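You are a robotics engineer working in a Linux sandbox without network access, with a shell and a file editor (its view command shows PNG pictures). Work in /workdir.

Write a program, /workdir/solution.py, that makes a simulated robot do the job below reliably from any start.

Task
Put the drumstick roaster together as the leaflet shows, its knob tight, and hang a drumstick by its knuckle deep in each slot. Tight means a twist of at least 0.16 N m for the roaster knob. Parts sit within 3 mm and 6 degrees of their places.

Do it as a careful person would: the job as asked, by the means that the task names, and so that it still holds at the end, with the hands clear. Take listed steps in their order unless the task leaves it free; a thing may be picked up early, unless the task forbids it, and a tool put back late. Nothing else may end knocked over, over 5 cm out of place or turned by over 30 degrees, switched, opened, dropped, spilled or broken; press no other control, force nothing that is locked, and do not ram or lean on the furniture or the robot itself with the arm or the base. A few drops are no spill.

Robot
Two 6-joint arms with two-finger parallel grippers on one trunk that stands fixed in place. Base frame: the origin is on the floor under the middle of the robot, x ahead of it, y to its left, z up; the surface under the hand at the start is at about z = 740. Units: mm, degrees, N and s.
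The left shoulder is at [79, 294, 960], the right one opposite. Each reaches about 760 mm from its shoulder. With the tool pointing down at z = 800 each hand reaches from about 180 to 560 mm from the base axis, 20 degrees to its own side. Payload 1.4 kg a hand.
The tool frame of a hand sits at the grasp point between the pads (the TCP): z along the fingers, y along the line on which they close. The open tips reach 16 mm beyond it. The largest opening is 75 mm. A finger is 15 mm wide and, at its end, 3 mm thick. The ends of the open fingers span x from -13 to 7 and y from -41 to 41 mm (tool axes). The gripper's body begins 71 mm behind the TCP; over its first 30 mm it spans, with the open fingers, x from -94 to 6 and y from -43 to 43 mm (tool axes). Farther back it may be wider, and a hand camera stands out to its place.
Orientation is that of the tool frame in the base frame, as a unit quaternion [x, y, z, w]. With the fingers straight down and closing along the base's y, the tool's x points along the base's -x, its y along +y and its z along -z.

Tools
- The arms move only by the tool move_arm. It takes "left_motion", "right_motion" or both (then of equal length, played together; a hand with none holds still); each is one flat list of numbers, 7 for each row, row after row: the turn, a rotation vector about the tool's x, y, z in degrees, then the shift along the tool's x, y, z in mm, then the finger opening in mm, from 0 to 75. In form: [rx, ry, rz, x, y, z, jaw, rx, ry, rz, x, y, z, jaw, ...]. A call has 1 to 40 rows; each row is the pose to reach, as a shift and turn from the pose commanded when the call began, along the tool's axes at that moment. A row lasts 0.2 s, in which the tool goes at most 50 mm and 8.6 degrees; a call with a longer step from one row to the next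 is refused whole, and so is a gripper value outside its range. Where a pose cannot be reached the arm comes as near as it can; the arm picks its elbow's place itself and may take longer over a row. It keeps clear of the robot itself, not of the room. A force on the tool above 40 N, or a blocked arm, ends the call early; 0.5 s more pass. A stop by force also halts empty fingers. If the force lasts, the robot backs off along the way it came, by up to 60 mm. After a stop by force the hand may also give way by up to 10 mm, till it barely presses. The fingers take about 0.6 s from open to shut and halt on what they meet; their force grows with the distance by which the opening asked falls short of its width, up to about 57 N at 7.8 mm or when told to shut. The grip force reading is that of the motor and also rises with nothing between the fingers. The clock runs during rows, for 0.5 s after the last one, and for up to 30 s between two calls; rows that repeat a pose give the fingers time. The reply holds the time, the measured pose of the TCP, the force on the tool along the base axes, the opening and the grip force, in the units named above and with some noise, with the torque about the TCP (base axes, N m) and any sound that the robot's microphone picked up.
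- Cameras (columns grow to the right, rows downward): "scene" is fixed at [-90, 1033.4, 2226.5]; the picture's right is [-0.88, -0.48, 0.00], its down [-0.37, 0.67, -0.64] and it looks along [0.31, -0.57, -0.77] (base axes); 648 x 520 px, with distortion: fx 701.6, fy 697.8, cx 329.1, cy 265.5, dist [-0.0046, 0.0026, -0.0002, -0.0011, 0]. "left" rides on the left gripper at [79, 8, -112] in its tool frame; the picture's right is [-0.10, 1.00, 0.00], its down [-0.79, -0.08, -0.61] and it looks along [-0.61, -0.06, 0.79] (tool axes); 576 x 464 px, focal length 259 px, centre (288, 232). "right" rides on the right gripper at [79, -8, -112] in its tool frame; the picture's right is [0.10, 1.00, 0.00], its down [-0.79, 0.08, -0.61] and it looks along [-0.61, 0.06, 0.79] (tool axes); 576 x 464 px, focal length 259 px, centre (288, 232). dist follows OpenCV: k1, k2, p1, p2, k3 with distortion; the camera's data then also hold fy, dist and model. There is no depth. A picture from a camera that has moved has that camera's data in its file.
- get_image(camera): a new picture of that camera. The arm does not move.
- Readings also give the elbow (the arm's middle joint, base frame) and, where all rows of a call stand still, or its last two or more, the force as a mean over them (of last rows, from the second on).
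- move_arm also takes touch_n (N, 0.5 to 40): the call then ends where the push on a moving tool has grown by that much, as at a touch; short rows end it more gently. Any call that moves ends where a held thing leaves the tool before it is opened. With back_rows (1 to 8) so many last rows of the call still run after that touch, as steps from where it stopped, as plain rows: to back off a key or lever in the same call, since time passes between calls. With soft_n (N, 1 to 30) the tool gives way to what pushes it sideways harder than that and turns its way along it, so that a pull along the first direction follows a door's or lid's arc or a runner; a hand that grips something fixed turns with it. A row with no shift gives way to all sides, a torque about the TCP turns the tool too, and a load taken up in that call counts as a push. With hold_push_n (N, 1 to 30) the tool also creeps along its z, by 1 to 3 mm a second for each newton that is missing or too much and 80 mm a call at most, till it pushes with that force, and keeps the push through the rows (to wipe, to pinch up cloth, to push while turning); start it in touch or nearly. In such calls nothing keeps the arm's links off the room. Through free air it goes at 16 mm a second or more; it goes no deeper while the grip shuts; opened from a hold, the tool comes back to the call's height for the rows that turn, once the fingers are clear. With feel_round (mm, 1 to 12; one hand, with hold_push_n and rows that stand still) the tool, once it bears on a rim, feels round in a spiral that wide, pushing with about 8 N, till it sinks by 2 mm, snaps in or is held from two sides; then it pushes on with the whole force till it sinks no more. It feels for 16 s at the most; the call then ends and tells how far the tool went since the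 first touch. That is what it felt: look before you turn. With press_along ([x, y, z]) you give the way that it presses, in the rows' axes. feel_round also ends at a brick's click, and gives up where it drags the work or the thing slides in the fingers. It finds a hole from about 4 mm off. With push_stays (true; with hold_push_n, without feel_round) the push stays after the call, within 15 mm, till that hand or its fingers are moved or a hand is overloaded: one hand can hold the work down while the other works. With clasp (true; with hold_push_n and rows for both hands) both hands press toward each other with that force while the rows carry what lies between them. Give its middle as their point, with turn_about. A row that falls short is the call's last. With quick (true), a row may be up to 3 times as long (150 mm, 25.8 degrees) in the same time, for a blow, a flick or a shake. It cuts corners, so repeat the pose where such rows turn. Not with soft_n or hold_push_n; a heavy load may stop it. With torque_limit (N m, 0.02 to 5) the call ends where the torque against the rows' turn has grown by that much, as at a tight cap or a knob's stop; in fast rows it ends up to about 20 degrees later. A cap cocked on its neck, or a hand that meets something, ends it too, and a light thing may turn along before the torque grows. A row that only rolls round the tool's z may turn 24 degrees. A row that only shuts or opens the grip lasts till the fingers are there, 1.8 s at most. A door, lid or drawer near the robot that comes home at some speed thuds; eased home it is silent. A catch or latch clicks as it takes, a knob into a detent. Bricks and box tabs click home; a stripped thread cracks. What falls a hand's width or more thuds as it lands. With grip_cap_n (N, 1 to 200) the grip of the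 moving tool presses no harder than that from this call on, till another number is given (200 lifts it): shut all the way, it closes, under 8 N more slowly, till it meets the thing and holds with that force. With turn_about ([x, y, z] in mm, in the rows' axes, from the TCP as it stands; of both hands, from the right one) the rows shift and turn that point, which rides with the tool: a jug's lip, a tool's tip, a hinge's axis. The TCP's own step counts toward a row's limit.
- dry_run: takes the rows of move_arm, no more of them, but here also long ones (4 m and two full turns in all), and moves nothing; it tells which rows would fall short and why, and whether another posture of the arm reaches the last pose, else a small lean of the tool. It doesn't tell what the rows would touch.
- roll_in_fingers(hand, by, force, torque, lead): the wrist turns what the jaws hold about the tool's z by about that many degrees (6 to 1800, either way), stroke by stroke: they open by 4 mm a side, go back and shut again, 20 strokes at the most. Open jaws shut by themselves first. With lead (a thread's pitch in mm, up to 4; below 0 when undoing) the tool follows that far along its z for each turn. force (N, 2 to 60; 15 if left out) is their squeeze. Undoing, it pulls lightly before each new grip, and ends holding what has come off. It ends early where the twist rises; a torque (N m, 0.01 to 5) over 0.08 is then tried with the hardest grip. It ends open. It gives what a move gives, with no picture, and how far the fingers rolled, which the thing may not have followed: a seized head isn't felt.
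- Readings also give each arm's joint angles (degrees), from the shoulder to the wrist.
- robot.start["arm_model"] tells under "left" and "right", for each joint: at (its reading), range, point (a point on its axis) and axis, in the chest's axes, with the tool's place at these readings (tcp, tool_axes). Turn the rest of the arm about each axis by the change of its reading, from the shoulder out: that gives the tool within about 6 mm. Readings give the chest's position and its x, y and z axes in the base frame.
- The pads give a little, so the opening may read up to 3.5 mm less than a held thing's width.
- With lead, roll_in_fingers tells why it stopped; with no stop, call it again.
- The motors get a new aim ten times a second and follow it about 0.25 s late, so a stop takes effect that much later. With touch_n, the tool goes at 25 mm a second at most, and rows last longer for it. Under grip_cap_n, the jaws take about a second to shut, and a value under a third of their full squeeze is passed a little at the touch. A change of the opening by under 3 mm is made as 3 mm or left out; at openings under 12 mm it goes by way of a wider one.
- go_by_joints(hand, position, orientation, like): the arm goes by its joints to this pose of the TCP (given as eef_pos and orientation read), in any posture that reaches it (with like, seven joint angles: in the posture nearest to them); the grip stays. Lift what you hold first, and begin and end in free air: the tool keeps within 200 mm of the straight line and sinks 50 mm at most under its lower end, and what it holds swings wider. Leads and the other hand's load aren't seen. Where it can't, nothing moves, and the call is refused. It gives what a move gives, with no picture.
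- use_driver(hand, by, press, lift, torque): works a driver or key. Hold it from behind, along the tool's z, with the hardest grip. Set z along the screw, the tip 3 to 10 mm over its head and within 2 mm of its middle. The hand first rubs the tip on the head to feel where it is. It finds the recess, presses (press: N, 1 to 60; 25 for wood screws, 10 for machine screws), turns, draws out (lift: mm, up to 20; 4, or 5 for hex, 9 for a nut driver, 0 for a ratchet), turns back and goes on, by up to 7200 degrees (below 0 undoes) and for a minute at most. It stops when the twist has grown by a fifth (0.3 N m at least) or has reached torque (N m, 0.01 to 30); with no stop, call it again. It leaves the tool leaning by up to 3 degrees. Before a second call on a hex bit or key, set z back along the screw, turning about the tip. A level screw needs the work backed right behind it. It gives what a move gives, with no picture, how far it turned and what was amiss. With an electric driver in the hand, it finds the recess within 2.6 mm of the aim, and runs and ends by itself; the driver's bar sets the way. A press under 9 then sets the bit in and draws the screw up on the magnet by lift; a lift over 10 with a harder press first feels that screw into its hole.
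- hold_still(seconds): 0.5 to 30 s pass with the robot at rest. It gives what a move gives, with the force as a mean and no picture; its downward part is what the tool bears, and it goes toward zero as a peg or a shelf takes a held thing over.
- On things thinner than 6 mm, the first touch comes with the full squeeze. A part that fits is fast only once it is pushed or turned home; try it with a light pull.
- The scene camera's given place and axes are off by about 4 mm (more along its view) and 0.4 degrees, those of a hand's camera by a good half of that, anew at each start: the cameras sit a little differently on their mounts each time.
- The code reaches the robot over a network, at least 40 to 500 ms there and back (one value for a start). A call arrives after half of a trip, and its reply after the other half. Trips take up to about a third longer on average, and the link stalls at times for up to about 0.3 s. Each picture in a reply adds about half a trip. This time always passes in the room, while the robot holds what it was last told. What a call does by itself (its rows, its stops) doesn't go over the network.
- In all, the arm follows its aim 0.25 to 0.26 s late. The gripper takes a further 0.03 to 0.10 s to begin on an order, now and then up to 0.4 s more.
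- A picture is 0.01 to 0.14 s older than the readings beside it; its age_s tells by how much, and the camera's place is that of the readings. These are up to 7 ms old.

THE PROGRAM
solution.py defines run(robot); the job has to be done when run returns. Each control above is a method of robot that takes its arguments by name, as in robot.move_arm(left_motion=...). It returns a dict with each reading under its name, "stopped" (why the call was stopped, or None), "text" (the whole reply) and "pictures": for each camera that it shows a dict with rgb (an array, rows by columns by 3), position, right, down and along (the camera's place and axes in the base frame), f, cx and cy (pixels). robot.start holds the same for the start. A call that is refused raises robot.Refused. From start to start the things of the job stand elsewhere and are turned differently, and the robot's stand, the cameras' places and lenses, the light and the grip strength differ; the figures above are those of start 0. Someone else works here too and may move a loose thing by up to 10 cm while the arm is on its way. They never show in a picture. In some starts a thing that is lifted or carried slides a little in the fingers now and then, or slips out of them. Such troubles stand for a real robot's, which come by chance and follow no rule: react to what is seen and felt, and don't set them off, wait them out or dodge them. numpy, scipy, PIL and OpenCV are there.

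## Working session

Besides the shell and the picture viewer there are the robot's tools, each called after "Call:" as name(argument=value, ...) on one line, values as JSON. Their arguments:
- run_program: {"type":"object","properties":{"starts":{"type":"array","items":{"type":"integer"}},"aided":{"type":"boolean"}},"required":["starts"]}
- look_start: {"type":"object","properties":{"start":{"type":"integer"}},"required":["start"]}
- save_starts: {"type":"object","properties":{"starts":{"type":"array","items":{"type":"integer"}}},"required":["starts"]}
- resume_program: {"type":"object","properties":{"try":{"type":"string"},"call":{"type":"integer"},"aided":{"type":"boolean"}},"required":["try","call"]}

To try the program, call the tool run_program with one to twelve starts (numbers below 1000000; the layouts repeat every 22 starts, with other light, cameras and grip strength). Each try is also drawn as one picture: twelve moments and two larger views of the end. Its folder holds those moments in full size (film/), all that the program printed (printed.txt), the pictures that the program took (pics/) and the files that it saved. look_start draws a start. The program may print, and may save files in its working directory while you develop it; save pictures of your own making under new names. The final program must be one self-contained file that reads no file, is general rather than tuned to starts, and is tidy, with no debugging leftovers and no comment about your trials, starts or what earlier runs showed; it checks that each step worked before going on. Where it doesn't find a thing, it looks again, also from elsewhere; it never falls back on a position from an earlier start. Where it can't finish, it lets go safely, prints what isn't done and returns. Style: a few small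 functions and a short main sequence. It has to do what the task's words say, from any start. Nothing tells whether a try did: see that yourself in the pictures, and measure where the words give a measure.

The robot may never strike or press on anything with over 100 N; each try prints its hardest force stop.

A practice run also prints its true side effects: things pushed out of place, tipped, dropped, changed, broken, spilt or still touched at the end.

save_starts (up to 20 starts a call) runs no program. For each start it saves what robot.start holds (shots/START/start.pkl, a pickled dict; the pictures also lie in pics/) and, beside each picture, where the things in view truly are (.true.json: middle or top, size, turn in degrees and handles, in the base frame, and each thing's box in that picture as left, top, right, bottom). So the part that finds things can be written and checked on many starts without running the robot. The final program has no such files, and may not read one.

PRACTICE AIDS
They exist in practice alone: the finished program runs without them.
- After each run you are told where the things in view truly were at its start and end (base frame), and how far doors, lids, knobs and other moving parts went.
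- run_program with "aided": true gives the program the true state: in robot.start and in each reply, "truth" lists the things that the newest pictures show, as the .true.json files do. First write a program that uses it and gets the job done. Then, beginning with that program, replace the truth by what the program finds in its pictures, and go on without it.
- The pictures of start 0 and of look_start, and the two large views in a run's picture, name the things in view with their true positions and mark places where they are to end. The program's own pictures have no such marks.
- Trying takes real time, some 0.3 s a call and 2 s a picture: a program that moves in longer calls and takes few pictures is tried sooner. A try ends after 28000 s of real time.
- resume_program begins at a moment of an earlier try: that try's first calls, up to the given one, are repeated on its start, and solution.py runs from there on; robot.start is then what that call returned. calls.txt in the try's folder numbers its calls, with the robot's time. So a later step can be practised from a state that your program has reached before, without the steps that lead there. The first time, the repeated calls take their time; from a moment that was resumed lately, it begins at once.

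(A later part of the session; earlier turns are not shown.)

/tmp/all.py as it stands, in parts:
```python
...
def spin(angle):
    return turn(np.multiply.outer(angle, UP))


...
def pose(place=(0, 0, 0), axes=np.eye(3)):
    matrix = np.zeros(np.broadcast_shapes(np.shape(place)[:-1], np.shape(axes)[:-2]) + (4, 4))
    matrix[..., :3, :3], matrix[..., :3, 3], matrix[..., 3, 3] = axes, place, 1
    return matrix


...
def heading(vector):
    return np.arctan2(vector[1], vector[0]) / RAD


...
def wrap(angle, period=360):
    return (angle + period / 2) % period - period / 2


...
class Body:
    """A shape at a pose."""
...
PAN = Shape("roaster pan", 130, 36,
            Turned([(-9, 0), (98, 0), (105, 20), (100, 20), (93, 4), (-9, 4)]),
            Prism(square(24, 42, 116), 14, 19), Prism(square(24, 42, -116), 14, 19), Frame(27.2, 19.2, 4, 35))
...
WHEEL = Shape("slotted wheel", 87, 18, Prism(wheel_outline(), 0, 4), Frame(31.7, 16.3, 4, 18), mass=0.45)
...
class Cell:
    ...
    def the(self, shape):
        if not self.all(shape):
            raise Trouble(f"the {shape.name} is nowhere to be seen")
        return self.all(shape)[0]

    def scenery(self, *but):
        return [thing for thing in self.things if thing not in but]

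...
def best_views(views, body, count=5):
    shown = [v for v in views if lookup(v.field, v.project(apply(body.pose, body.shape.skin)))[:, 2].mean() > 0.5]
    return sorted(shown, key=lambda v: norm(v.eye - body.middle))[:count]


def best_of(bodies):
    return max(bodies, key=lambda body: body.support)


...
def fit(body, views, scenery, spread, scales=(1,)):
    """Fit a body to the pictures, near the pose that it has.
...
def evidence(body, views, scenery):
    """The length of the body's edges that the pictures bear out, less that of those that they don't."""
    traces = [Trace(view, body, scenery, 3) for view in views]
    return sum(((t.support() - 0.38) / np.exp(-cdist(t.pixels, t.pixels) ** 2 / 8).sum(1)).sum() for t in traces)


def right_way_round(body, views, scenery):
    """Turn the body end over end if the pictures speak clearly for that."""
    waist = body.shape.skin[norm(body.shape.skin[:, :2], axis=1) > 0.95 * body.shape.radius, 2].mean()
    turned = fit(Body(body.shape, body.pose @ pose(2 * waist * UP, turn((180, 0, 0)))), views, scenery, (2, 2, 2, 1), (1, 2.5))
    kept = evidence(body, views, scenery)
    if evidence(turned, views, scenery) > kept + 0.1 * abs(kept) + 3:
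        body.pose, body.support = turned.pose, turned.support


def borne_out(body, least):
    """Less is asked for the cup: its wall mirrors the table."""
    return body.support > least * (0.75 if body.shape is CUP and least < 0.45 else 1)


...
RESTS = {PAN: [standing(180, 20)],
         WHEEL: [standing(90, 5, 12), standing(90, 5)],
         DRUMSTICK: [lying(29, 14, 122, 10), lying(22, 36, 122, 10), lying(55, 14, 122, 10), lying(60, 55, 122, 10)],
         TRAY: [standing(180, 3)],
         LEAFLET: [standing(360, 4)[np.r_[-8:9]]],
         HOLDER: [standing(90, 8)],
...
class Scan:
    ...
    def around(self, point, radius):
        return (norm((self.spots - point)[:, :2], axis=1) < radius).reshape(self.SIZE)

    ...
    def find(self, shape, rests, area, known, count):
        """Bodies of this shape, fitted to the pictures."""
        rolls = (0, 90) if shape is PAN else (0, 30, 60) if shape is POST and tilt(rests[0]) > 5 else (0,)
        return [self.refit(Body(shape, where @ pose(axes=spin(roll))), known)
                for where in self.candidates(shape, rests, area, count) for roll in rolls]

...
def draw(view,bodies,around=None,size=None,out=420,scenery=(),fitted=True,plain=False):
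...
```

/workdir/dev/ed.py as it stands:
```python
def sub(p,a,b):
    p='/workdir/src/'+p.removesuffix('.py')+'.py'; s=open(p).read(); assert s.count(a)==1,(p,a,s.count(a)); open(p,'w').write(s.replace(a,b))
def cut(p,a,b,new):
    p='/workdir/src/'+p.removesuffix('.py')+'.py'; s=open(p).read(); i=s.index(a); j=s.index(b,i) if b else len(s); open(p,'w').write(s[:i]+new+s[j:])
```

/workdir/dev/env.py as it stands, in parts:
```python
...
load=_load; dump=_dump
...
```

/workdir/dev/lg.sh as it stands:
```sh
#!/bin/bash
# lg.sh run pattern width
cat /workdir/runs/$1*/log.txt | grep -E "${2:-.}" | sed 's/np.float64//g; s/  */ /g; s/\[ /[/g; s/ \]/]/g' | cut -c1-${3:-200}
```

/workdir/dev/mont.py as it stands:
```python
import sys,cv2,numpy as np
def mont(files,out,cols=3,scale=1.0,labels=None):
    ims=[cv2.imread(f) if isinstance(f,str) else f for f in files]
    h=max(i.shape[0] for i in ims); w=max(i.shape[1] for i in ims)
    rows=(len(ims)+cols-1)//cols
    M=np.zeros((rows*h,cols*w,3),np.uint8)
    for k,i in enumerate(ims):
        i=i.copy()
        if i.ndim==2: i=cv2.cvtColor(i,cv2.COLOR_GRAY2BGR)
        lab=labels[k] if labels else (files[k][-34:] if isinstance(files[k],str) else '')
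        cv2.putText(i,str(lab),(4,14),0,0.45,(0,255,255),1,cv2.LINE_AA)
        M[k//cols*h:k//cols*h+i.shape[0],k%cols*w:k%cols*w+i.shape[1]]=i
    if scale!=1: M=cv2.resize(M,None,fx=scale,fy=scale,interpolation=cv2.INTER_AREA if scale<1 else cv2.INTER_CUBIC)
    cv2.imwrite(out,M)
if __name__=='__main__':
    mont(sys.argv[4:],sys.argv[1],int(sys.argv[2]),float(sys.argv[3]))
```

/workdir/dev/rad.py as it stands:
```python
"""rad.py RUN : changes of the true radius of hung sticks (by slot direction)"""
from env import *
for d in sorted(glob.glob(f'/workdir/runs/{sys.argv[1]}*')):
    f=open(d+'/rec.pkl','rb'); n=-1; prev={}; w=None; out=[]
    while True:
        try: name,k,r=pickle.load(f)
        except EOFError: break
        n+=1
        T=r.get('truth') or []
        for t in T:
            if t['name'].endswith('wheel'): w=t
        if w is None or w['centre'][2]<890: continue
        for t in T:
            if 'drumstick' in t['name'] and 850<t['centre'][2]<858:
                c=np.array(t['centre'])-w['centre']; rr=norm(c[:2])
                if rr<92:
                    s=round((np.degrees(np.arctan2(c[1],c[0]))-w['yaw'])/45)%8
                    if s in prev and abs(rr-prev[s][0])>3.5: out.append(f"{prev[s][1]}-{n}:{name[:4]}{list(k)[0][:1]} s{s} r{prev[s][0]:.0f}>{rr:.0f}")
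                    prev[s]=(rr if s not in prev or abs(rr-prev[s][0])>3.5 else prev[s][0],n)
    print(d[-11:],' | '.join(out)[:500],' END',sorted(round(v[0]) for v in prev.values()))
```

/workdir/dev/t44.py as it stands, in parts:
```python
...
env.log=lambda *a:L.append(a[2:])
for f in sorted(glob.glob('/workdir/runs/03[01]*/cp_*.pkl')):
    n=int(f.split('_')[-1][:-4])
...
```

Call:
run_program(starts=[73,74,75,76,77,78], aided=true)

```text
start 73: the program ran to its end; ended at 1911 s after 843 calls; force stops 0; side effects: none; picture: runs/040_start73/film.png
truly, at the start (base frame, mm): roaster pan middle [470.0, -80.0, 758.0], turned -90.0 degrees; roaster post middle [284.0, -375.0, 830.0], turned 107.0 degrees; smoke cup middle [299.0, -292.0, 756.0], turned 109.0 degrees; smoke cup lid middle [323.0, -556.0, 750.0], turned 93.0 degrees; spacer tube middle [293.0, -466.0, 775.0], turned 71.0 degrees; slotted wheel middle [469.0, -315.0, 761.0], turned 95.0 degrees; chicken drumstick middle [340.0, 328.0, 762.0], turned 159.0 degrees; chicken drumstick middle [407.0, 329.0, 762.0], turned -18.0 degrees; chicken drumstick middle [474.0, 330.0, 762.0], turned 155.0 degrees; chicken drumstick middle [541.0, 331.0, 762.0], turned -19.0 degrees; chicken drumstick middle [342.0, 186.0, 762.0], turned 160.0 degrees; chicken drumstick middle [409.0, 187.0, 762.0], turned -25.0 degrees; chicken drumstick middle [476.0, 188.0, 762.0], turned 163.0 degrees; chicken drumstick middle [543.0, 189.0, 762.0], turned -23.0 degrees; roaster knob middle [430.0, -561.0, 753.0], turned -76.0 degrees; sheet pan middle [442.0, 259.0, 746.0], turned -89.0 degrees
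truly, at the end (base frame, mm): roaster pan middle [421.0, -112.0, 758.0], turned -93.0 degrees; smoke cup middle [421.0, -112.0, 796.0], turned -110.0 degrees; smoke cup lid middle [420.0, -112.0, 816.0], turned 164.0 degrees; slotted wheel middle [422.0, -113.0, 906.0], turned 86.0 degrees; chicken drumstick middle [424.0, -46.0, 855.0], turned -92.0 degrees; chicken drumstick middle [355.0, -110.0, 855.0], turned -86.0 degrees; chicken drumstick middle [372.0, -157.0, 855.0], turned -107.0 degrees; chicken drumstick middle [465.0, -163.0, 855.0], turned -80.0 degrees; chicken drumstick middle [416.0, -179.0, 855.0], turned -112.0 degrees; chicken drumstick middle [472.0, -69.0, 855.0], turned -102.0 degrees; chicken drumstick middle [488.0, -117.0, 855.0], turned -112.0 degrees; chicken drumstick middle [377.0, -64.0, 855.0], turned -68.0 degrees; roaster knob middle [422.0, -112.0, 929.0], turned -36.0 degrees; post holder middle [520.0, -470.0, 759.0], turned -90.0 degrees; wheel rest middle [500.0, -330.0, 746.0], turned -90.0 degrees; sheet pan middle [442.0, 259.0, 746.0], turned -89.0 degrees
Starting over: the left arm was stopped: stopped in row 8 (left hand): the held thing left the tool; the commanded pose is now the measured one
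Starting over: the left arm was stopped: stopped in row 6 (left hand): the held thing left the tool; the commanded pose is now the measured one
The roaster is put together, and a drumstick hangs in each slot.

start 74: the program ran to its end; ended at 1611 s after 743 calls; force stops 0; side effects: none; picture: runs/040_start74/film.png
truly, at the start (base frame, mm): roaster pan middle [521.0, -86.0, 758.0], turned -85.0 degrees; roaster post middle [424.0, -499.0, 830.0], turned -112.0 degrees; smoke cup middle [386.0, -275.0, 756.0], turned -91.0 degrees; smoke cup lid middle [356.0, -388.0, 750.0], turned 119.0 degrees; spacer tube middle [572.0, -594.0, 775.0], turned 71.0 degrees; slotted wheel middle [550.0, -330.0, 761.0], turned -90.0 degrees; chicken drumstick middle [418.0, 304.0, 762.0], turned 159.0 degrees; chicken drumstick middle [485.0, 305.0, 762.0], turned -18.0 degrees; chicken drumstick middle [552.0, 307.0, 762.0], turned 155.0 degrees; chicken drumstick middle [619.0, 308.0, 762.0], turned -18.0 degrees; chicken drumstick middle [421.0, 162.0, 762.0], turned 160.0 degrees; chicken drumstick middle [488.0, 163.0, 762.0], turned -24.0 degrees; chicken drumstick middle [555.0, 165.0, 762.0], turned 163.0 degrees; chicken drumstick middle [622.0, 166.0, 762.0], turned -22.0 degrees; roaster knob middle [489.0, -466.0, 753.0], turned 2.0 degrees; wheel rest middle [550.0, -330.0, 746.0], turned -90.0 degrees
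truly, at the end (base frame, mm): roaster pan middle [427.0, -146.0, 758.0], turned -83.0 degrees; smoke cup middle [426.0, -147.0, 796.0], turned -105.0 degrees; smoke cup lid middle [425.0, -147.0, 816.0], turned -178.0 degrees; spacer tube middle [427.0, -146.0, 862.0], turned 134.0 degrees; slotted wheel middle [427.0, -146.0, 906.0], turned -84.0 degrees; chicken drumstick middle [376.0, -104.0, 855.0], turned -95.0 degrees; chicken drumstick middle [470.0, -95.0, 855.0], turned -134.0 degrees; chicken drumstick middle [385.0, -198.0, 855.0], turned -120.0 degrees; chicken drumstick middle [420.0, -80.0, 855.0], turned -88.0 degrees; chicken drumstick middle [477.0, -189.0, 855.0], turned -124.0 degrees; chicken drumstick middle [493.0, -141.0, 855.0], turned -113.0 degrees; chicken drumstick middle [361.0, -153.0, 855.0], turned -92.0 degrees; chicken drumstick middle [433.0, -213.0, 855.0], turned -92.0 degrees; roaster knob middle [427.0, -146.0, 929.0], turned 35.0 degrees; post holder middle [570.0, -470.0, 759.0], turned -90.0 degrees; wheel rest middle [550.0, -330.0, 746.0], turned -90.0 degrees
The roaster is put together, and a drumstick hangs in each slot.

start 75: the program ran to its end; ended at 2237 s after 892 calls; force stops 0; side effects: none; picture: runs/040_start75/film.png
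truly, at the start (base frame, mm): roaster pan middle [498.0, -186.0, 758.0], turned -95.0 degrees; roaster post middle [542.0, -738.0, 754.0], turned -163.0 degrees; smoke cup middle [318.0, -123.0, 756.0], turned 52.0 degrees; smoke cup lid middle [303.0, -460.0, 750.0], turned -33.0 degrees; spacer tube middle [319.0, -576.0, 775.0], turned -88.0 degrees; slotted wheel middle [500.0, -430.0, 761.0], turned -90.0 degrees; chicken drumstick middle [376.0, 247.0, 762.0], turned 146.0 degrees; chicken drumstick middle [441.0, 233.0, 762.0], turned -31.0 degrees; chicken drumstick middle [507.0, 219.0, 762.0], turned 142.0 degrees; chicken drumstick middle [572.0, 205.0, 762.0], turned -31.0 degrees; chicken drumstick middle [346.0, 108.0, 762.0], turned 147.0 degrees; chicken drumstick middle [412.0, 94.0, 762.0], turned -37.0 degrees; chicken drumstick middle [477.0, 80.0, 762.0], turned 150.0 degrees; chicken drumstick middle [543.0, 66.0, 762.0], turned -35.0 degrees; roaster knob middle [281.0, -262.0, 753.0], turned 10.0 degrees; sheet pan middle [459.0, 157.0, 746.0], turned -102.0 degrees
truly, at the end (base frame, mm): roaster pan middle [424.0, -220.0, 758.0], turned -98.0 degrees; smoke cup middle [423.0, -219.0, 796.0], turned -124.0 degrees; smoke cup lid middle [423.0, -219.0, 816.0], turned 17.0 degrees; spacer tube middle [423.0, -219.0, 862.0], turned -38.0 degrees; slotted wheel middle [424.0, -219.0, 906.0], turned -101.0 degrees; chicken drumstick middle [385.0, -165.0, 855.0], turned -156.0 degrees; chicken drumstick middle [358.0, -207.0, 855.0], turned -128.0 degrees; chicken drumstick middle [368.0, -255.0, 855.0], turned -110.0 degrees; chicken drumstick middle [436.0, -153.0, 855.0], turned -118.0 degrees; chicken drumstick middle [460.0, -275.0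, 855.0], turned -89.0 degrees; chicken drumstick middle [489.0, -232.0, 855.0], turned 162.0 degrees; chicken drumstick middle [478.0, -181.0, 855.0], turned -113.0 degrees; chicken drumstick middle [412.0, -284.0, 855.0], turned 163.0 degrees; roaster knob middle [424.0, -219.0, 929.0], turned -29.0 degrees; wheel rest middle [500.0, -430.0, 746.0], turned -90.0 degrees; post holder middle [512.0, -587.0, 759.0], turned -73.0 degrees
Starting over: the roaster post can't be brought to its place as it is held
Starting over: the roaster post had to be put down, to be gripped anew
Starting over: the roaster post isn't where it should be
The roaster is put together, and a drumstick hangs in each slot.

start 76: the program ran to its end; ended at 1938 s after 807 calls; force stops 0; side effects: none; picture: runs/040_start76/film.png
truly, at the start (base frame, mm): roaster pan middle [571.0, -39.0, 758.0], turned -166.0 degrees; roaster post middle [346.0, -281.0, 830.0], turned 72.0 degrees; smoke cup middle [346.0, -112.0, 756.0], turned -58.0 degrees; smoke cup lid middle [621.0, -557.0, 750.0], turned 177.0 degrees; spacer tube middle [412.0, -269.0, 775.0], turned -163.0 degrees; slotted wheel middle [563.0, -275.0, 761.0], turned -91.0 degrees; chicken drumstick middle [390.0, 361.0, 762.0], turned 178.0 degrees; chicken drumstick middle [453.0, 383.0, 762.0], turned 1.0 degrees; chicken drumstick middle [516.0, 406.0, 762.0], turned 174.0 degrees; chicken drumstick middle [579.0, 428.0, 762.0], turned 0.0 degrees; chicken drumstick middle [438.0, 227.0, 762.0], turned 179.0 degrees; chicken drumstick middle [501.0, 249.0, 762.0], turned -6.0 degrees; chicken drumstick middle [564.0, 272.0, 762.0], turned -178.0 degrees; chicken drumstick middle [627.0,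 294.0, 762.0], turned -4.0 degrees; roaster knob middle [427.0, -460.0, 753.0], turned 32.0 degrees; sheet pan middle [508.0, 327.0, 746.0], turned -70.0 degrees
truly, at the end (base frame, mm): roaster pan middle [415.0, -166.0, 758.0], turned -171.0 degrees; smoke cup middle [415.0, -167.0, 796.0], turned 9.0 degrees; smoke cup lid middle [415.0, -166.0, 816.0], turned -142.0 degrees; spacer tube middle [416.0, -165.0, 862.0], turned -124.0 degrees; slotted wheel middle [415.0, -166.0, 906.0], turned -78.0 degrees; chicken drumstick middle [359.0, -130.0, 855.0], turned -87.0 degrees; chicken drumstick middle [349.0, -180.0, 855.0], turned -107.0 degrees; chicken drumstick middle [380.0, -222.0, 855.0], turned -111.0 degrees; chicken drumstick middle [471.0, -201.0, 855.0], turned -116.0 degrees; chicken drumstick middle [429.0, -231.0, 855.0], turned -67.0 degrees; chicken drumstick middle [481.0, -152.0, 855.0], turned -120.0 degrees; chicken drumstick middle [452.0, -110.0, 855.0], turned -88.0 degrees; chicken drumstick middle [401.0, -101.0, 855.0], turned -96.0 degrees; roaster knob middle [415.0, -166.0, 929.0], turned 64.0 degrees; sheet pan middle [508.0, 327.0, 746.0], turned -70.0 degrees; post holder middle [570.0, -420.0, 759.0], turned -90.0 degrees
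Starting over: the right arm was stopped: stopped in row 8 (right hand): the held thing left the tool; the commanded pose is now the measured one
The roaster is put together, and a drumstick hangs in each slot.

start 77: the program ran to its end; ended at 2229 s after 978 calls; force stops 0; side effects: none; picture: runs/040_start77/film.png
truly, at the start (base frame, mm): roaster pan middle [476.0, 12.0, 758.0], turned 10.0 degrees; roaster post middle [440.0, -421.0, 830.0], turned -172.0 degrees; smoke cup middle [406.0, -186.0, 756.0], turned -147.0 degrees; smoke cup lid middle [335.0, -307.0, 750.0], turned 14.0 degrees; spacer tube middle [406.0, -346.0, 775.0], turned 119.0 degrees; slotted wheel middle [550.0, -230.0, 761.0], turned -90.0 degrees; chicken drumstick middle [426.0, 459.0, 762.0], turned 143.0 degrees; chicken drumstick middle [491.0, 441.0, 762.0], turned -34.0 degrees; chicken drumstick middle [555.0, 423.0, 762.0], turned 139.0 degrees; chicken drumstick middle [620.0, 406.0, 762.0], turned -35.0 degrees; chicken drumstick middle [389.0, 322.0, 762.0], turned 144.0 degrees; chicken drumstick middle [453.0, 304.0, 762.0], turned -40.0 degrees; chicken drumstick middle [518.0, 286.0, 762.0], turned 147.0 degrees; chicken drumstick middle [583.0, 269.0, 762.0], turned -39.0 degrees; roaster knob middle [377.0, -459.0, 753.0], turned 29.0 degrees; post holder middle [570.0, -370.0, 759.0], turned -90.0 degrees
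truly, at the end (base frame, mm): roaster pan middle [408.0, -149.0, 758.0], turned 13.0 degrees; smoke cup middle [407.0, -149.0, 796.0], turned -93.0 degrees; smoke cup lid middle [407.0, -149.0, 816.0], turned 98.0 degrees; spacer tube middle [408.0, -149.0, 862.0], turned 174.0 degrees; slotted wheel middle [409.0, -150.0, 906.0], turned -79.0 degrees; chicken drumstick middle [371.0, -205.0, 855.0], turned -110.0 degrees; chicken drumstick middle [474.0, -136.0, 855.0], turned -97.0 degrees; chicken drumstick middle [444.0, -94.0, 855.0], turned -118.0 degrees; chicken drumstick middle [422.0, -215.0, 855.0], turned -96.0 degrees; chicken drumstick middle [353.0, -113.0, 855.0], turned -117.0 degrees; chicken drumstick middle [343.0, -163.0, 855.0], turned -76.0 degrees; chicken drumstick middle [464.0, -188.0, 855.0], turned -149.0 degrees; chicken drumstick middle [396.0, -84.0, 855.0], turned -65.0 degrees; roaster knob middle [408.0, -150.0, 929.0], turned 70.0 degrees; sheet pan middle [504.0, 364.0, 746.0], turned -105.0 degrees; post holder middle [570.0, -370.0, 759.0], turned -90.0 degrees
Starting over: the roaster post won't go on
Starting over: the roaster post won't go on
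The roaster is put together, and a drumstick hangs in each slot.

start 78: the program ran to its end; ended at 1768 s after 770 calls; force stops 0; side effects: none; picture: runs/040_start78/film.png
truly, at the start (base frame, mm): roaster pan middle [524.0, -72.0, 758.0], turned -91.0 degrees; roaster post middle [670.0, -174.0, 830.0], turned -150.0 degrees; smoke cup middle [344.0, -174.0, 756.0], turned 51.0 degrees; smoke cup lid middle [312.0, -314.0, 750.0], turned -101.0 degrees; spacer tube middle [351.0, -475.0, 775.0], turned -117.0 degrees; slotted wheel middle [465.0, -323.0, 761.0], turned -92.0 degrees; chicken drumstick middle [388.0, 314.0, 762.0], turned 163.0 degrees; chicken drumstick middle [455.0, 319.0, 762.0], turned -14.0 degrees; chicken drumstick middle [522.0, 324.0, 762.0], turned 159.0 degrees; chicken drumstick middle [589.0, 329.0, 762.0], turned -15.0 degrees; chicken drumstick middle [399.0, 172.0, 762.0], turned 163.0 degrees; chicken drumstick middle [466.0, 177.0, 762.0], turned -21.0 degrees; chicken drumstick middle [533.0, 182.0, 762.0], turned 166.0 degrees; chicken drumstick middle [600.0, 187.0, 762.0], turned -19.0 degrees; roaster knob middle [523.0, -588.0, 753.0], turned 116.0 degrees; post holder middle [570.0, -470.0, 759.0], turned -90.0 degrees
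truly, at the end (base frame, mm): roaster pan middle [415.0, -136.0, 758.0], turned -95.0 degrees; smoke cup middle [416.0, -138.0, 796.0], turned 1.0 degrees; smoke cup lid middle [416.0, -138.0, 816.0], turned -17.0 degrees; spacer tube middle [415.0, -135.0, 862.0], turned -47.0 degrees; slotted wheel middle [416.0, -137.0, 906.0], turned -91.0 degrees; chicken drumstick middle [414.0, -203.0, 855.0], turned -134.0 degrees; chicken drumstick middle [367.0, -181.0, 855.0], turned -88.0 degrees; chicken drumstick middle [349.0, -134.0, 855.0], turned -109.0 degrees; chicken drumstick middle [461.0, -185.0, 855.0], turned -92.0 degrees; chicken drumstick middle [417.0, -70.0, 855.0], turned -83.0 degrees; chicken drumstick middle [464.0, -90.0, 855.0], turned -110.0 degrees; chicken drumstick middle [482.0, -138.0, 855.0], turned -110.0 degrees; chicken drumstick middle [370.0, -88.0, 855.0], turned -90.0 degrees; roaster knob middle [416.0, -137.0, 929.0], turned 140.0 degrees; wheel rest middle [465.0, -323.0, 746.0], turned -92.0 degrees; post holder middle [570.0, -470.0, 759.0], turned -90.0 degrees
The roaster is put together, and a drumstick hangs in each slot.
```

```bash
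cd /workdir; cat dev/yaw.py | head -20; python dev/rad.py 040; dev/lg.sh 040_start77 'both|entered|TROUBLE|gripped|true|let go|put down|PLAN|NOW' 220 | sed -n 1,48p
```

```text
from env import *
for d in sorted(glob.glob(f'/workdir/runs/{sys.argv[1]}*')):
    f=open(d+'/rec.pkl','rb'); n=-1; last={}; out=[]; prev=None
    marks={int(l.split()[-1]):l.split('CHECKPOINT ')[1].split(' call')[0].split(' MB')[0].split()[-1][:5] for l in open(d+'/log.txt') if 'CHECKPOINT' in l}
    while True:
        try: name,k,r=pickle.load(f)
        except EOFError: break
        n+=1
        for t in r.get('truth') or []: last[t['name']]=(t,n)
        if n in marks and marks[n] in('post','tube','wheel','knob','drawn','tight','hung'):
            p=last['roaster pan'][0]['yaw']; o=[f"{wrap(last[k][0]['yaw']-p,90):.0f}"+('' if last[k][1]>n-4 else '?') for k in('roaster post','slotted wheel')]
            out.append(marks[n]+' '+(o[0] if marks[n] in('post','tube') else o[1] if marks[n]=='hung' else '/'.join(o)))
    print(d[-10:],', '.join(out).replace('hung ',''))
040_start73   END [65, 66, 66, 66, 67, 67, 67, 67]
040_start74   END [65, 65, 66, 66, 67, 67, 67, 67]
040_start75   END [66, 66, 66, 66, 67, 67, 67, 67]
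040_start76   END [66, 66, 66, 67, 67, 67, 67, 68]
040_start77   END [66, 66, 66, 66, 67, 67, 67, 68]
040_start78   END [64, 66, 66, 66, 66, 66, 67, 67]
[1 2s 1c] let go left 75.0 75 None
[2 3s 1c] let go right 75.0 75 None
[38 70s 94c] PLAN roaster post right 1.3 tool z [0.49 0.06 -0.87] at [452.81 -417.86 829.99] None
[41 105s 94c] true: post [440.0, -421.0, 830.0] err [13.5 4.23 1.77] tilt 0/0.5 yaw -172/6
[43 108s 94c] true: post [440.0, -421.0, 830.0] err [11.23 2.72 1.87] tilt 0/0.5 yaw -172/6
[49 119s 94c] gripped 15.5 58.1 [1.2 0.01 0.47 -0.06 -0.3 -0.08]
[51 122s 95c] true: post [442.0, -422.0, 872.0] err [11.21 3.11 0.85] tilt 0/0.9 yaw -173/6
[54 131s 95c] true: post [454.0, -3.0, 897.0] err [7.9 2.5 1.19] tilt 1/0.8 yaw -99/88
[56 131s 95c] both [(' post', 0.7), ('r pan', 0.52)] [0.4 2.55 1.69 -0.48 -0.17 -0.05] [0.01 -0.84 1.39 -0.01 0.06 0.6] view [-0.28 -0.32 -0.23]
[56 131s 96c] true: post [454.0, -3.0, 897.0] err [8.02 5.8 2.88] tilt 1/0.8 yaw -99/88 | r pan [476.0, 12.0, 758.0] err [8.64 5.04 3.18] tilt 0/0.4 yaw 10/171
[61 140s 96c] both [(' post', 0.63), ('r pan', 0.5)] [-0.66 0.61 0.17 0.29 0.1 0.11] [-0.1 0.15 0.11 -0. 0. -0.09] view [-0.42 0.25 -0.68]
[61 140s 96c] true: post [478.0, 11.0, 882.0] err [7.53 6.55 3.12] tilt 0/0.7 yaw -107/81 | r pan [476.0, 12.0, 758.0] err [8.53 5.19 3.3] tilt 0/0.4 yaw 10/171
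[66 155s 96c] entered [6.15 3.01 13.64 1.13 -2.1 0.16]
[70 159s 97c] both [(' post', 0.6), ('r pan', 0.46)] [-0.86 0.15 -0.26 -0.26 0.45 -0.36] [-0.05 0.18 0.14 -0. -0.01 -0.1] view [-0.11 1.11 -1.59]
[70 159s 97c] true: post [479.0, 12.0, 883.0] err [7.28 6.5 2.67] tilt 0/0.7 yaw -107/80 | r pan [476.0, 12.0, 758.0] err [8.48 5.37 3.44] tilt 0/0.4 yaw 10/170
[75 174s 97c] entered [4.71 2.15 13.18 0.87 -1.56 0.18]
[79 179s 97c] both [(' post', 0.6), ('r pan', 0.52)] [0.98 -0.6 -0.03 -0.47 -0.47 0.28] [0.02 0.21 0.01 0.03 0.03 -0.14] view [-0.62 0.17 0.34]
[79 179s 97c] true: post [478.0, 10.0, 882.0] err [7.7 7.27 2.31] tilt 0/0.5 yaw -107/80 | r pan [476.0, 12.0, 758.0] err [8.51 5.58 3.44] tilt 0/0.4 yaw 10/170
[84 194s 98c] entered [6.06 1.99 13.43 1.14 -1.62 -0.26]
[89 201s 98c] both [(' post', 0.55), ('r pan', 0.42)] [-0.72 0.33 0.03 0.31 0.54 0.13] [0.11 0.26 0.11 0.05 -0.02 -0.13] view [0.46 1.96 -0.39]
[89 201s 98c] true: post [478.0, 10.0, 880.0] err [7.36 7.31 2.83] tilt 1/1.2 yaw -108/80 | r pan [476.0, 12.0, 758.0] err [8.62 5.82 3.55] tilt 0/0.4 yaw 10/170
[91 209s 98c] entered [5.75 1.11 13.43 1.16 -1.64 -0.17]
[95 214s 99c] both [(' post', 0.59), ('r pan', 0.41)] [0.24 -0.16 -0.15 -0.1 0. -0.02] [0.03 0.16 0.05 0.03 -0.02 -0.2] view [0.68 1.68 -0.02]
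[95 214s 99c] true: post [478.0, 11.0, 883.0] err [7.6 6.28 2.51] tilt 0/0.6 yaw -108/80 | r pan [476.0, 12.0, 758.0] err [8.64 5.97 3.59] tilt 0/0.4 yaw 10/170
[100 229s 99c] entered [7.83 3.43 12.8 1.36 -2.04 -0.17]
[103 234s 99c] TROUBLE the roaster post won't go on [('fit_part', 1642), ('thread_on', 1670)]
[104 236s 99c] let go left 75.0 75 None
[105 238s 99c] let go right 15.5 0 roaster post
[108 247s 100c] true: post [432.0, 138.0, 860.0] err [6.27 3.9 -1.27] tilt 46/45.4 yaw -159/27
[109 251s 100c] put down [-0.66 1.83 4.75 0.21 -0.15 0.11]
[148 322s 285c] NOW pan 0.41 heel 0.71 tick 0.74 tick 0.71 tick 0.66 tick 0.64 tick 0.62 tick 0.61 tick 0.66 tick 0.59 tray 0.67 flet 0.74 lder 0.82 tube 0.85 lid 0.81 knob 0.73 cup 0.62 rest 0.00 post 0.64 1
[148 322s 287c] PLAN roaster post left 3.35 tool z [0.28 0.42 -0.86] at [406.28 105.27 768.02] None
[151 358s 287c] true: post [398.0, 100.0, 768.0] err [8.51 5.01 0.54] tilt 80/79.2 yaw -46/143
[153 364s 288c] true: post [398.0, 100.0, 768.0] err [7.48 4.71 -1.2] tilt 80/78.1 yaw -46/141
[160 376s 288c] gripped 15.5 58.1 [-0.29 -0.07 -1.68 0.15 -0.3 -0.09]
[162 379s 288c] true: post [397.0, 100.0, 809.0] err [5.6 5.74 -2.21] tilt 79/78.9 yaw -11/167
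[165 389s 288c] true: post [450.0, 29.0, 896.0] err [7.67 4.53 -1.82] tilt 1/1.0 yaw -92/86
[167 389s 289c] both [(' post', 0.58), ('r pan', 0.58)] [-0.38 -0.26 1.25 -0.33 -0.03 -0.09] [0.52 -0. 0.8 0.1 0.04 0.29] view [-0.37 -0.52 0.07]
[167 389s 289c] true: post [450.0, 29.0, 896.0] err [7.25 4.79 -0.58] tilt 1/1.3 yaw -92/86 | r pan [476.0, 12.0, 758.0] err [8.81 5.54 2.23] tilt 0/0.6 yaw 10/177
[172 397s 289c] both [(' post', 0.59), ('r pan', 0.57)] [-0.36 -0.48 -0.13 -0.19 -0.05 -0.25] [0. -0.04 0.03 -0. 0.02 0.01] view [-0.73 -0.63 0.37]
[172 397s 289c] true: post [480.0, 14.0, 885.0] err [6.82 4.12 -0.97] tilt 1/0.4 yaw -91/87 | r pan [476.0, 12.0, 758.0] err [8.82 5.5 2.26] tilt 0/0.6 yaw 10/177
[177 413s 289c] entered [-0.61 -2.1 8.64 -0.72 0.55 0.26]
[181 417s 290c] both [(' post', 0.61), ('r pan', 0.55)] [-0.41 -0.11 0.13 0.04 0.25 0.15] [0.01 -0.37 -0.21 0.01 0.02 -0.25] view [-0.77 -0.33 0.55]
[181 417s 290c] true: post [477.0, 13.0, 882.0] err [6.95 5.35 -0.2] tilt 1/1.1 yaw -91/87 | r pan [476.0, 12.0, 758.0] err [8.84 5.12 2.06] tilt 0/0.6 yaw 10/177
[185 431s 290c] entered [5.33 -4.54 11.14 -1.82 -1.27 -0.44]
[190 438s 290c] both [(' post', 0.62), ('r pan', 0.49)] [-0.56 0.87 -1.01 0.45 0.49 0.11] [0.03 -0.27 0.16 -0.01 -0.05 0.11] view [-0.53 0.11 -0.29]
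[190 438s 290c] true: post [478.0, 13.0, 881.0] err [6.76 4.11 -1.42] tilt 1/1.5 yaw -91/87 | r pan [476.0, 12.0, 758.0] err [8.85 4.86 2.22] tilt 0/0.6 yaw 10/177
[194 452s 290c] entered [0.17 -1.8 10.06 -0.82 0.17 -0.15]
```

```bash
cd /workdir; python dev/yaw.py 040; dev/lg.sh 040_start77 'FOUND|TROUBLE|AGAIN|NOW|done' 200; dev/lg.sh 040_start77 'true.*r pan' 300 | sed 's/true:.*r pan/r pan/' | awk 'NR%3==0' | cut -c1-120; python - <<'E'
import sys; sys.path.insert(0,'/workdir/dev')
from env import *
cell,_,_=load('/workdir/runs/040_start77/cp_38.pkl')
pan=cell.the(PAN); vs=best_views(cell.scan.views,pan,6)
print(pan.support,heading(pan.pose[:,0]),len(vs))
ims=[draw(v,[pan],size=150,out=400,scenery=cell.scenery(pan),fitted=False) for v in vs]
cv2.imwrite('/workdir/viz/a.png',np.vstack([np.hstack(ims[:3]),np.hstack(ims[3:6])]))
for a in range(-30,50,5):
    b=Body(PAN,pan.pose@pose(axes=spin(a))); fit(b,vs[:5],cell.scenery(pan),(1,1,.3,1)); print(a,round(heading(b.pose[:,0]),1),round(b.support,3),round(evidence(b,vs[:5],cell.scenery(pan)),1))
E
```

```text
40_start73 post 0, tube 1, wheel 1/1, knob 1/1, drawn 3/3, tight 0/-1, 0, 0, 0, 0, 0, -2, -2, -1
40_start74 post 0, tube 0, wheel 0/-1, knob 0/-1, drawn 5/11, tight -1/4, 2, 2, 2, 2, 4, 1, -1, -1
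40_start75 post 4, tube 3, wheel 3/2, knob 3/2, drawn 5/5, tight -1/-1, -1, -1, -1, 0, -3, -3, -3, -3
40_start76 post -1, tube 1, wheel 1/1, knob 1/1, drawn 3/7, tight 0/3, 3, 4, 4, 3, 3, 3, 3, 3
40_start77 post 1, tube 0, wheel 0/-1, knob 0/-1, drawn -3/-4, tight -2/-2, -2, 0, 1, 1, 1, -2, -2, -2
40_start78 post 1, tube 0, wheel 1/2, knob 1/2, drawn 5/9, tight -2/2, 1, 2, 2, 3, 4, 4, 4, 4
[38 70s 93c] FOUND pan 0.60 heel 0.74 tick 0.71 tick 0.70 tick 0.66 tick 0.66 tick 0.64 tick 0.61 tick 0.61 tick 0.60 tray 0.61 flet 0.66 lder 0.76 tube 0.85 lid 0.82 knob 0.74 cup 0.64 post 0.57 rest
[103 234s 99c] TROUBLE the roaster post won't go on [('fit_part', 1642), ('thread_on', 1670)]
[148 322s 109c] AGAIN pan 0.41 heel 0.71 tick 0.74 tick 0.71 tick 0.66 tick 0.64 tick 0.62 tick 0.61 tick 0.66 tick 0.59 tray 0.67 flet 0.74 lder 0.82 tube 0.85 lid 0.81 knob 0.73 cup 0.62 post 0.03 r
[148 322s 285c] NOW pan 0.41 heel 0.71 tick 0.74 tick 0.71 tick 0.66 tick 0.64 tick 0.62 tick 0.61 tick 0.66 tick 0.59 tray 0.67 flet 0.74 lder 0.82 tube 0.85 lid 0.81 knob 0.73 cup 0.62 rest 0.00 pos
[213 492s 292c] TROUBLE the roaster post won't go on [('fit_part', 1642), ('thread_on', 1670)]
[257 578s 298c] AGAIN pan 0.47 heel 0.73 tick 0.68 tick 0.75 tick 0.65 tick 0.64 tick 0.64 tick 0.64 tick 0.67 tick 0.59 tray 0.64 flet 0.69 lder 0.83 tube 0.84 lid 0.79 knob 0.79 cup 0.64 rest 0.00 p
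[257 578s 320c] NOW pan 0.47 heel 0.73 tick 0.68 tick 0.75 tick 0.65 tick 0.64 tick 0.64 tick 0.64 tick 0.67 tick 0.59 tray 0.64 flet 0.69 lder 0.83 tube 0.84 lid 0.79 knob 0.79 cup 0.64 rest 0.00 pos
[290 668s 326c] CHECKPOINT done roaster post MB 582 call 290
[325 733s 329c] CHECKPOINT done smoke cup MB 582 call 325
[359 797s 333c] CHECKPOINT done smoke cup lid MB 582 call 359
[391 852s 336c] CHECKPOINT done spacer tube MB 582 call 391
[424 911s 339c] CHECKPOINT done slotted wheel MB 582 call 424
[460 974s 342c] CHECKPOINT done roaster knob MB 582 call 460
[978 2229s 443c] AGAIN pan 0.74 tickH 0.55 tickH 0.66 tickH 0.64 tickH 0.62 tickH 0.62 tickH 0.68 tickH 0.62 tickH 0.63 tray 0.63 flet 0.70 lder 0.82 rest 0.00
[978 2229s 443c] NOW pan 0.74 tick 0.55 tick 0.66 tick 0.64 tick 0.62 tick 0.62 tick 0.68 tick 0.62 tick 0.63 tray 0.63 flet 0.70 lder 0.82 rest 0.00 7 6:68.0 2:66.0 5:67.7 3:66.3 7:68.6 4:66.3 1:67.1
[70 159s 97c] r pan [476.0, 12.0, 758.0] err [8.48 5.37 3.44] tilt 0/0.4 yaw 10/170
[95 214s 99c] r pan [476.0, 12.0, 758.0] err [8.64 5.97 3.59] tilt 0/0.4 yaw 10/170
[181 417s 290c] r pan [476.0, 12.0, 758.0] err [8.84 5.12 2.06] tilt 0/0.6 yaw 10/177
[207 476s 291c] r pan [476.0, 12.0, 758.0] err [9.14 4.7 2.23] tilt 0/0.5 yaw 10/177
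[290 668s 325c] r pan [476.0, 12.0, 758.0] err [8.44 4.72 2.41] tilt 0/0.5 yaw 10/-169
[480 1017s 344c] r pan [414.0, -129.0, 758.0] err [9.58 3.88 3.19] tilt 0/0.4 yaw 11/-168
[500 1054s 346c] r pan [408.0, -149.0, 758.0] err [9.43 4.81 3.41] tilt 0/0.5 yaw 13/-167
0.5962740323021257 170.01343591491545 6
-30 139.9 0.569 153.1
-25 145.0 0.567 149.6
-20 150.0 0.565 153.5
-15 155.1 0.57 157.3
-10 160.1 0.573 160.7
-5 165.0 0.579 169.3
0 170.0 0.596 182.2
5 175.8 0.603 192.0
10 -178.8 0.623 210.5
15 -172.7 0.664 246.9
20 -169.3 0.7 279.3
25 -167.6 0.679 258.7
30 -160.8 0.628 208.4
35 -155.4 0.602 185.7
40 -149.8 0.59 174.3
45 -145.5 0.58 166.9
```

View /workdir/viz/a.png

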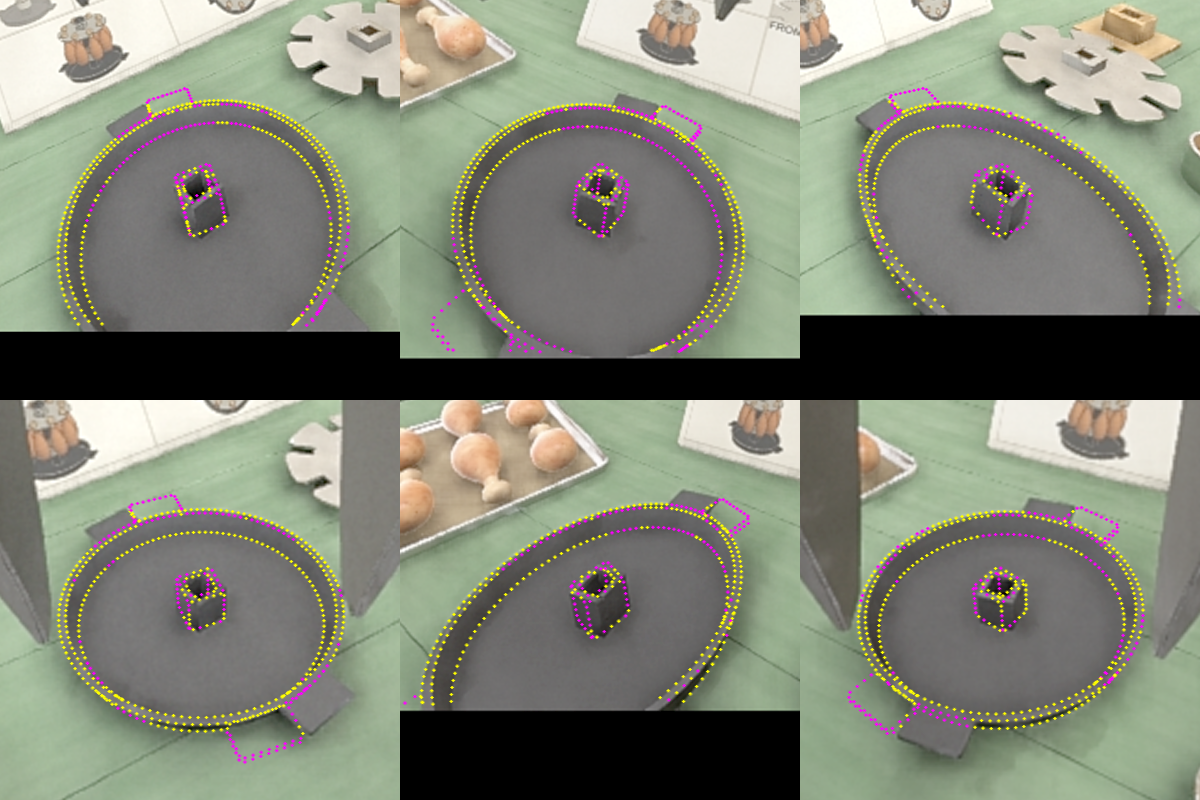

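```bash
cd /workdir/dev; python - <<'E'
from ed import *
sub('i_find','''def borne_out(body, least):''','''def right_turn(body, views, scenery, angles):
    """Turn the body about its axis by that one of these angles which the pictures bear out best."""
    body.pose = max(body.pose @ pose(axes=spin(angles)), key=lambda where: evidence(Body(body.shape, where), views, scenery))
    fit(body, views, scenery, (1.5, 1, 0.3, 2))


def borne_out(body, least):''')
sub('i_find','''rolls = (0, 90) if shape is PAN else (0, 30, 60) if''','''rolls = (0, 30, 60) if''')
sub('i_find','''            right_way_round(body, views, scenery)
        if shape.small:''','''            right_way_round(body, views, scenery)
        if shape in (PAN, WHEEL) and body.support > 0.25:
            right_turn(body, views, scenery, np.arange(-90, 90, 5) if shape is PAN else (0, 45))
        if shape.small:''')
E
cat > t56.py <<'E'
from env import *
for d in sorted(glob.glob('/workdir/runs/0[34]*')):
    cps=sorted(glob.glob(d+'/cp_*.pkl'),key=lambda f:int(f.split('_')[-1][:-4]))
    if not cps or '039' in d: continue
    out=[]
    for f in (cps[0],cps[-1]):
        cell,_,_=load(f)
        for sh in (PAN,WHEEL)[:2 if f==cps[0] else 0]:
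            b=cell.the(sh); t=time.process_time()
            c=best_of(cell.scan.find(sh,RESTS[sh][0],cell.scan.around(b.place,60),cell.scenery(b),1))
            out.append(f"{sh.name[-4:]} {b.support:.2f}>{c.support:.2f} dyaw {wrap(heading(c.pose[:,0])-heading(b.pose[:,0]),180 if sh is PAN else 90):.1f} {time.process_time()-t:.1f}s")
    print(d[-11:],' | '.join(out),flush=True)
E
python t56.py
```

```text
035_start52  pan 0.66>0.67 dyaw 0.0 9.8s | heel 0.71>0.71 dyaw -0.0 3.7s
035_start54  pan 0.74>0.74 dyaw -0.1 6.7s | heel 0.81>0.81 dyaw 0.0 2.7s
035_start55  pan 0.60>0.61 dyaw 0.1 6.3s | heel 0.62>0.61 dyaw -0.0 2.6s
035_start56  pan 0.78>0.78 dyaw 0.0 6.7s | heel 0.82>0.82 dyaw -0.0 2.6s
035_start58  pan 0.61>0.61 dyaw 0.0 7.7s | heel 0.63>0.63 dyaw 0.1 3.2s
035_start59  pan 0.65>0.65 dyaw 0.0 8.0s | heel 0.81>0.81 dyaw -0.0 3.0s
036_start54  pan 0.73>0.74 dyaw -0.0 7.9s | heel 0.81>0.81 dyaw 0.0 3.2s
036_start60  pan 0.70>0.70 dyaw 0.0 8.2s | heel 0.66>0.66 dyaw -0.1 3.1s
036_start61  pan 0.75>0.75 dyaw -0.0 7.9s | heel 0.72>0.72 dyaw 0.0 2.9s
036_start62  pan 0.66>0.66 dyaw -0.0 7.0s | heel 0.67>0.67 dyaw 0.1 2.8s
036_start64  pan 0.62>0.62 dyaw 0.0 7.1s | heel 0.70>0.72 dyaw -0.0 3.0s
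036_start65  pan 0.64>0.64 dyaw 0.0 7.0s | heel 0.70>0.70 dyaw -0.0 2.7s
037_start65  pan 0.62>0.62 dyaw 0.0 7.9s | heel 0.70>0.69 dyaw 0.0 3.1s
037_start66  pan 0.64>0.64 dyaw 0.0 8.5s | heel 0.75>0.75 dyaw 0.0 3.1s
037_start67  pan 0.66>0.66 dyaw 0.1 8.3s | heel 0.61>0.61 dyaw -0.0 3.0s
037_start68  pan 0.69>0.69 dyaw -0.1 7.6s | heel 0.77>0.77 dyaw -0.0 2.7s
037_start71  pan 0.68>0.63 dyaw 0.1 7.0s | heel 0.77>0.78 dyaw -0.0 2.5s
037_start72  pan 0.70>0.70 dyaw 0.0 7.4s | heel 0.75>0.75 dyaw 0.0 2.7s
040_start73  pan 0.64>0.64 dyaw 0.0 8.0s | heel 0.79>0.79 dyaw -0.0 3.3s
040_start74  pan 0.70>0.70 dyaw -0.0 8.3s | heel 0.80>0.80 dyaw -0.0 3.2s
040_start75  pan 0.65>0.65 dyaw -0.0 8.1s | heel 0.70>0.70 dyaw 0.0 3.0s
040_start76  pan 0.56>0.61 dyaw -6.3 8.0s | heel 0.64>0.63 dyaw 0.1 2.6s
040_start77  pan 0.60>0.70 dyaw 20.7 6.2s | heel 0.74>0.74 dyaw 0.0 2.7s
040_start78  pan 0.67>0.67 dyaw -0.0 7.0s | heel 0.69>0.69 dyaw -0.0 2.8s
```

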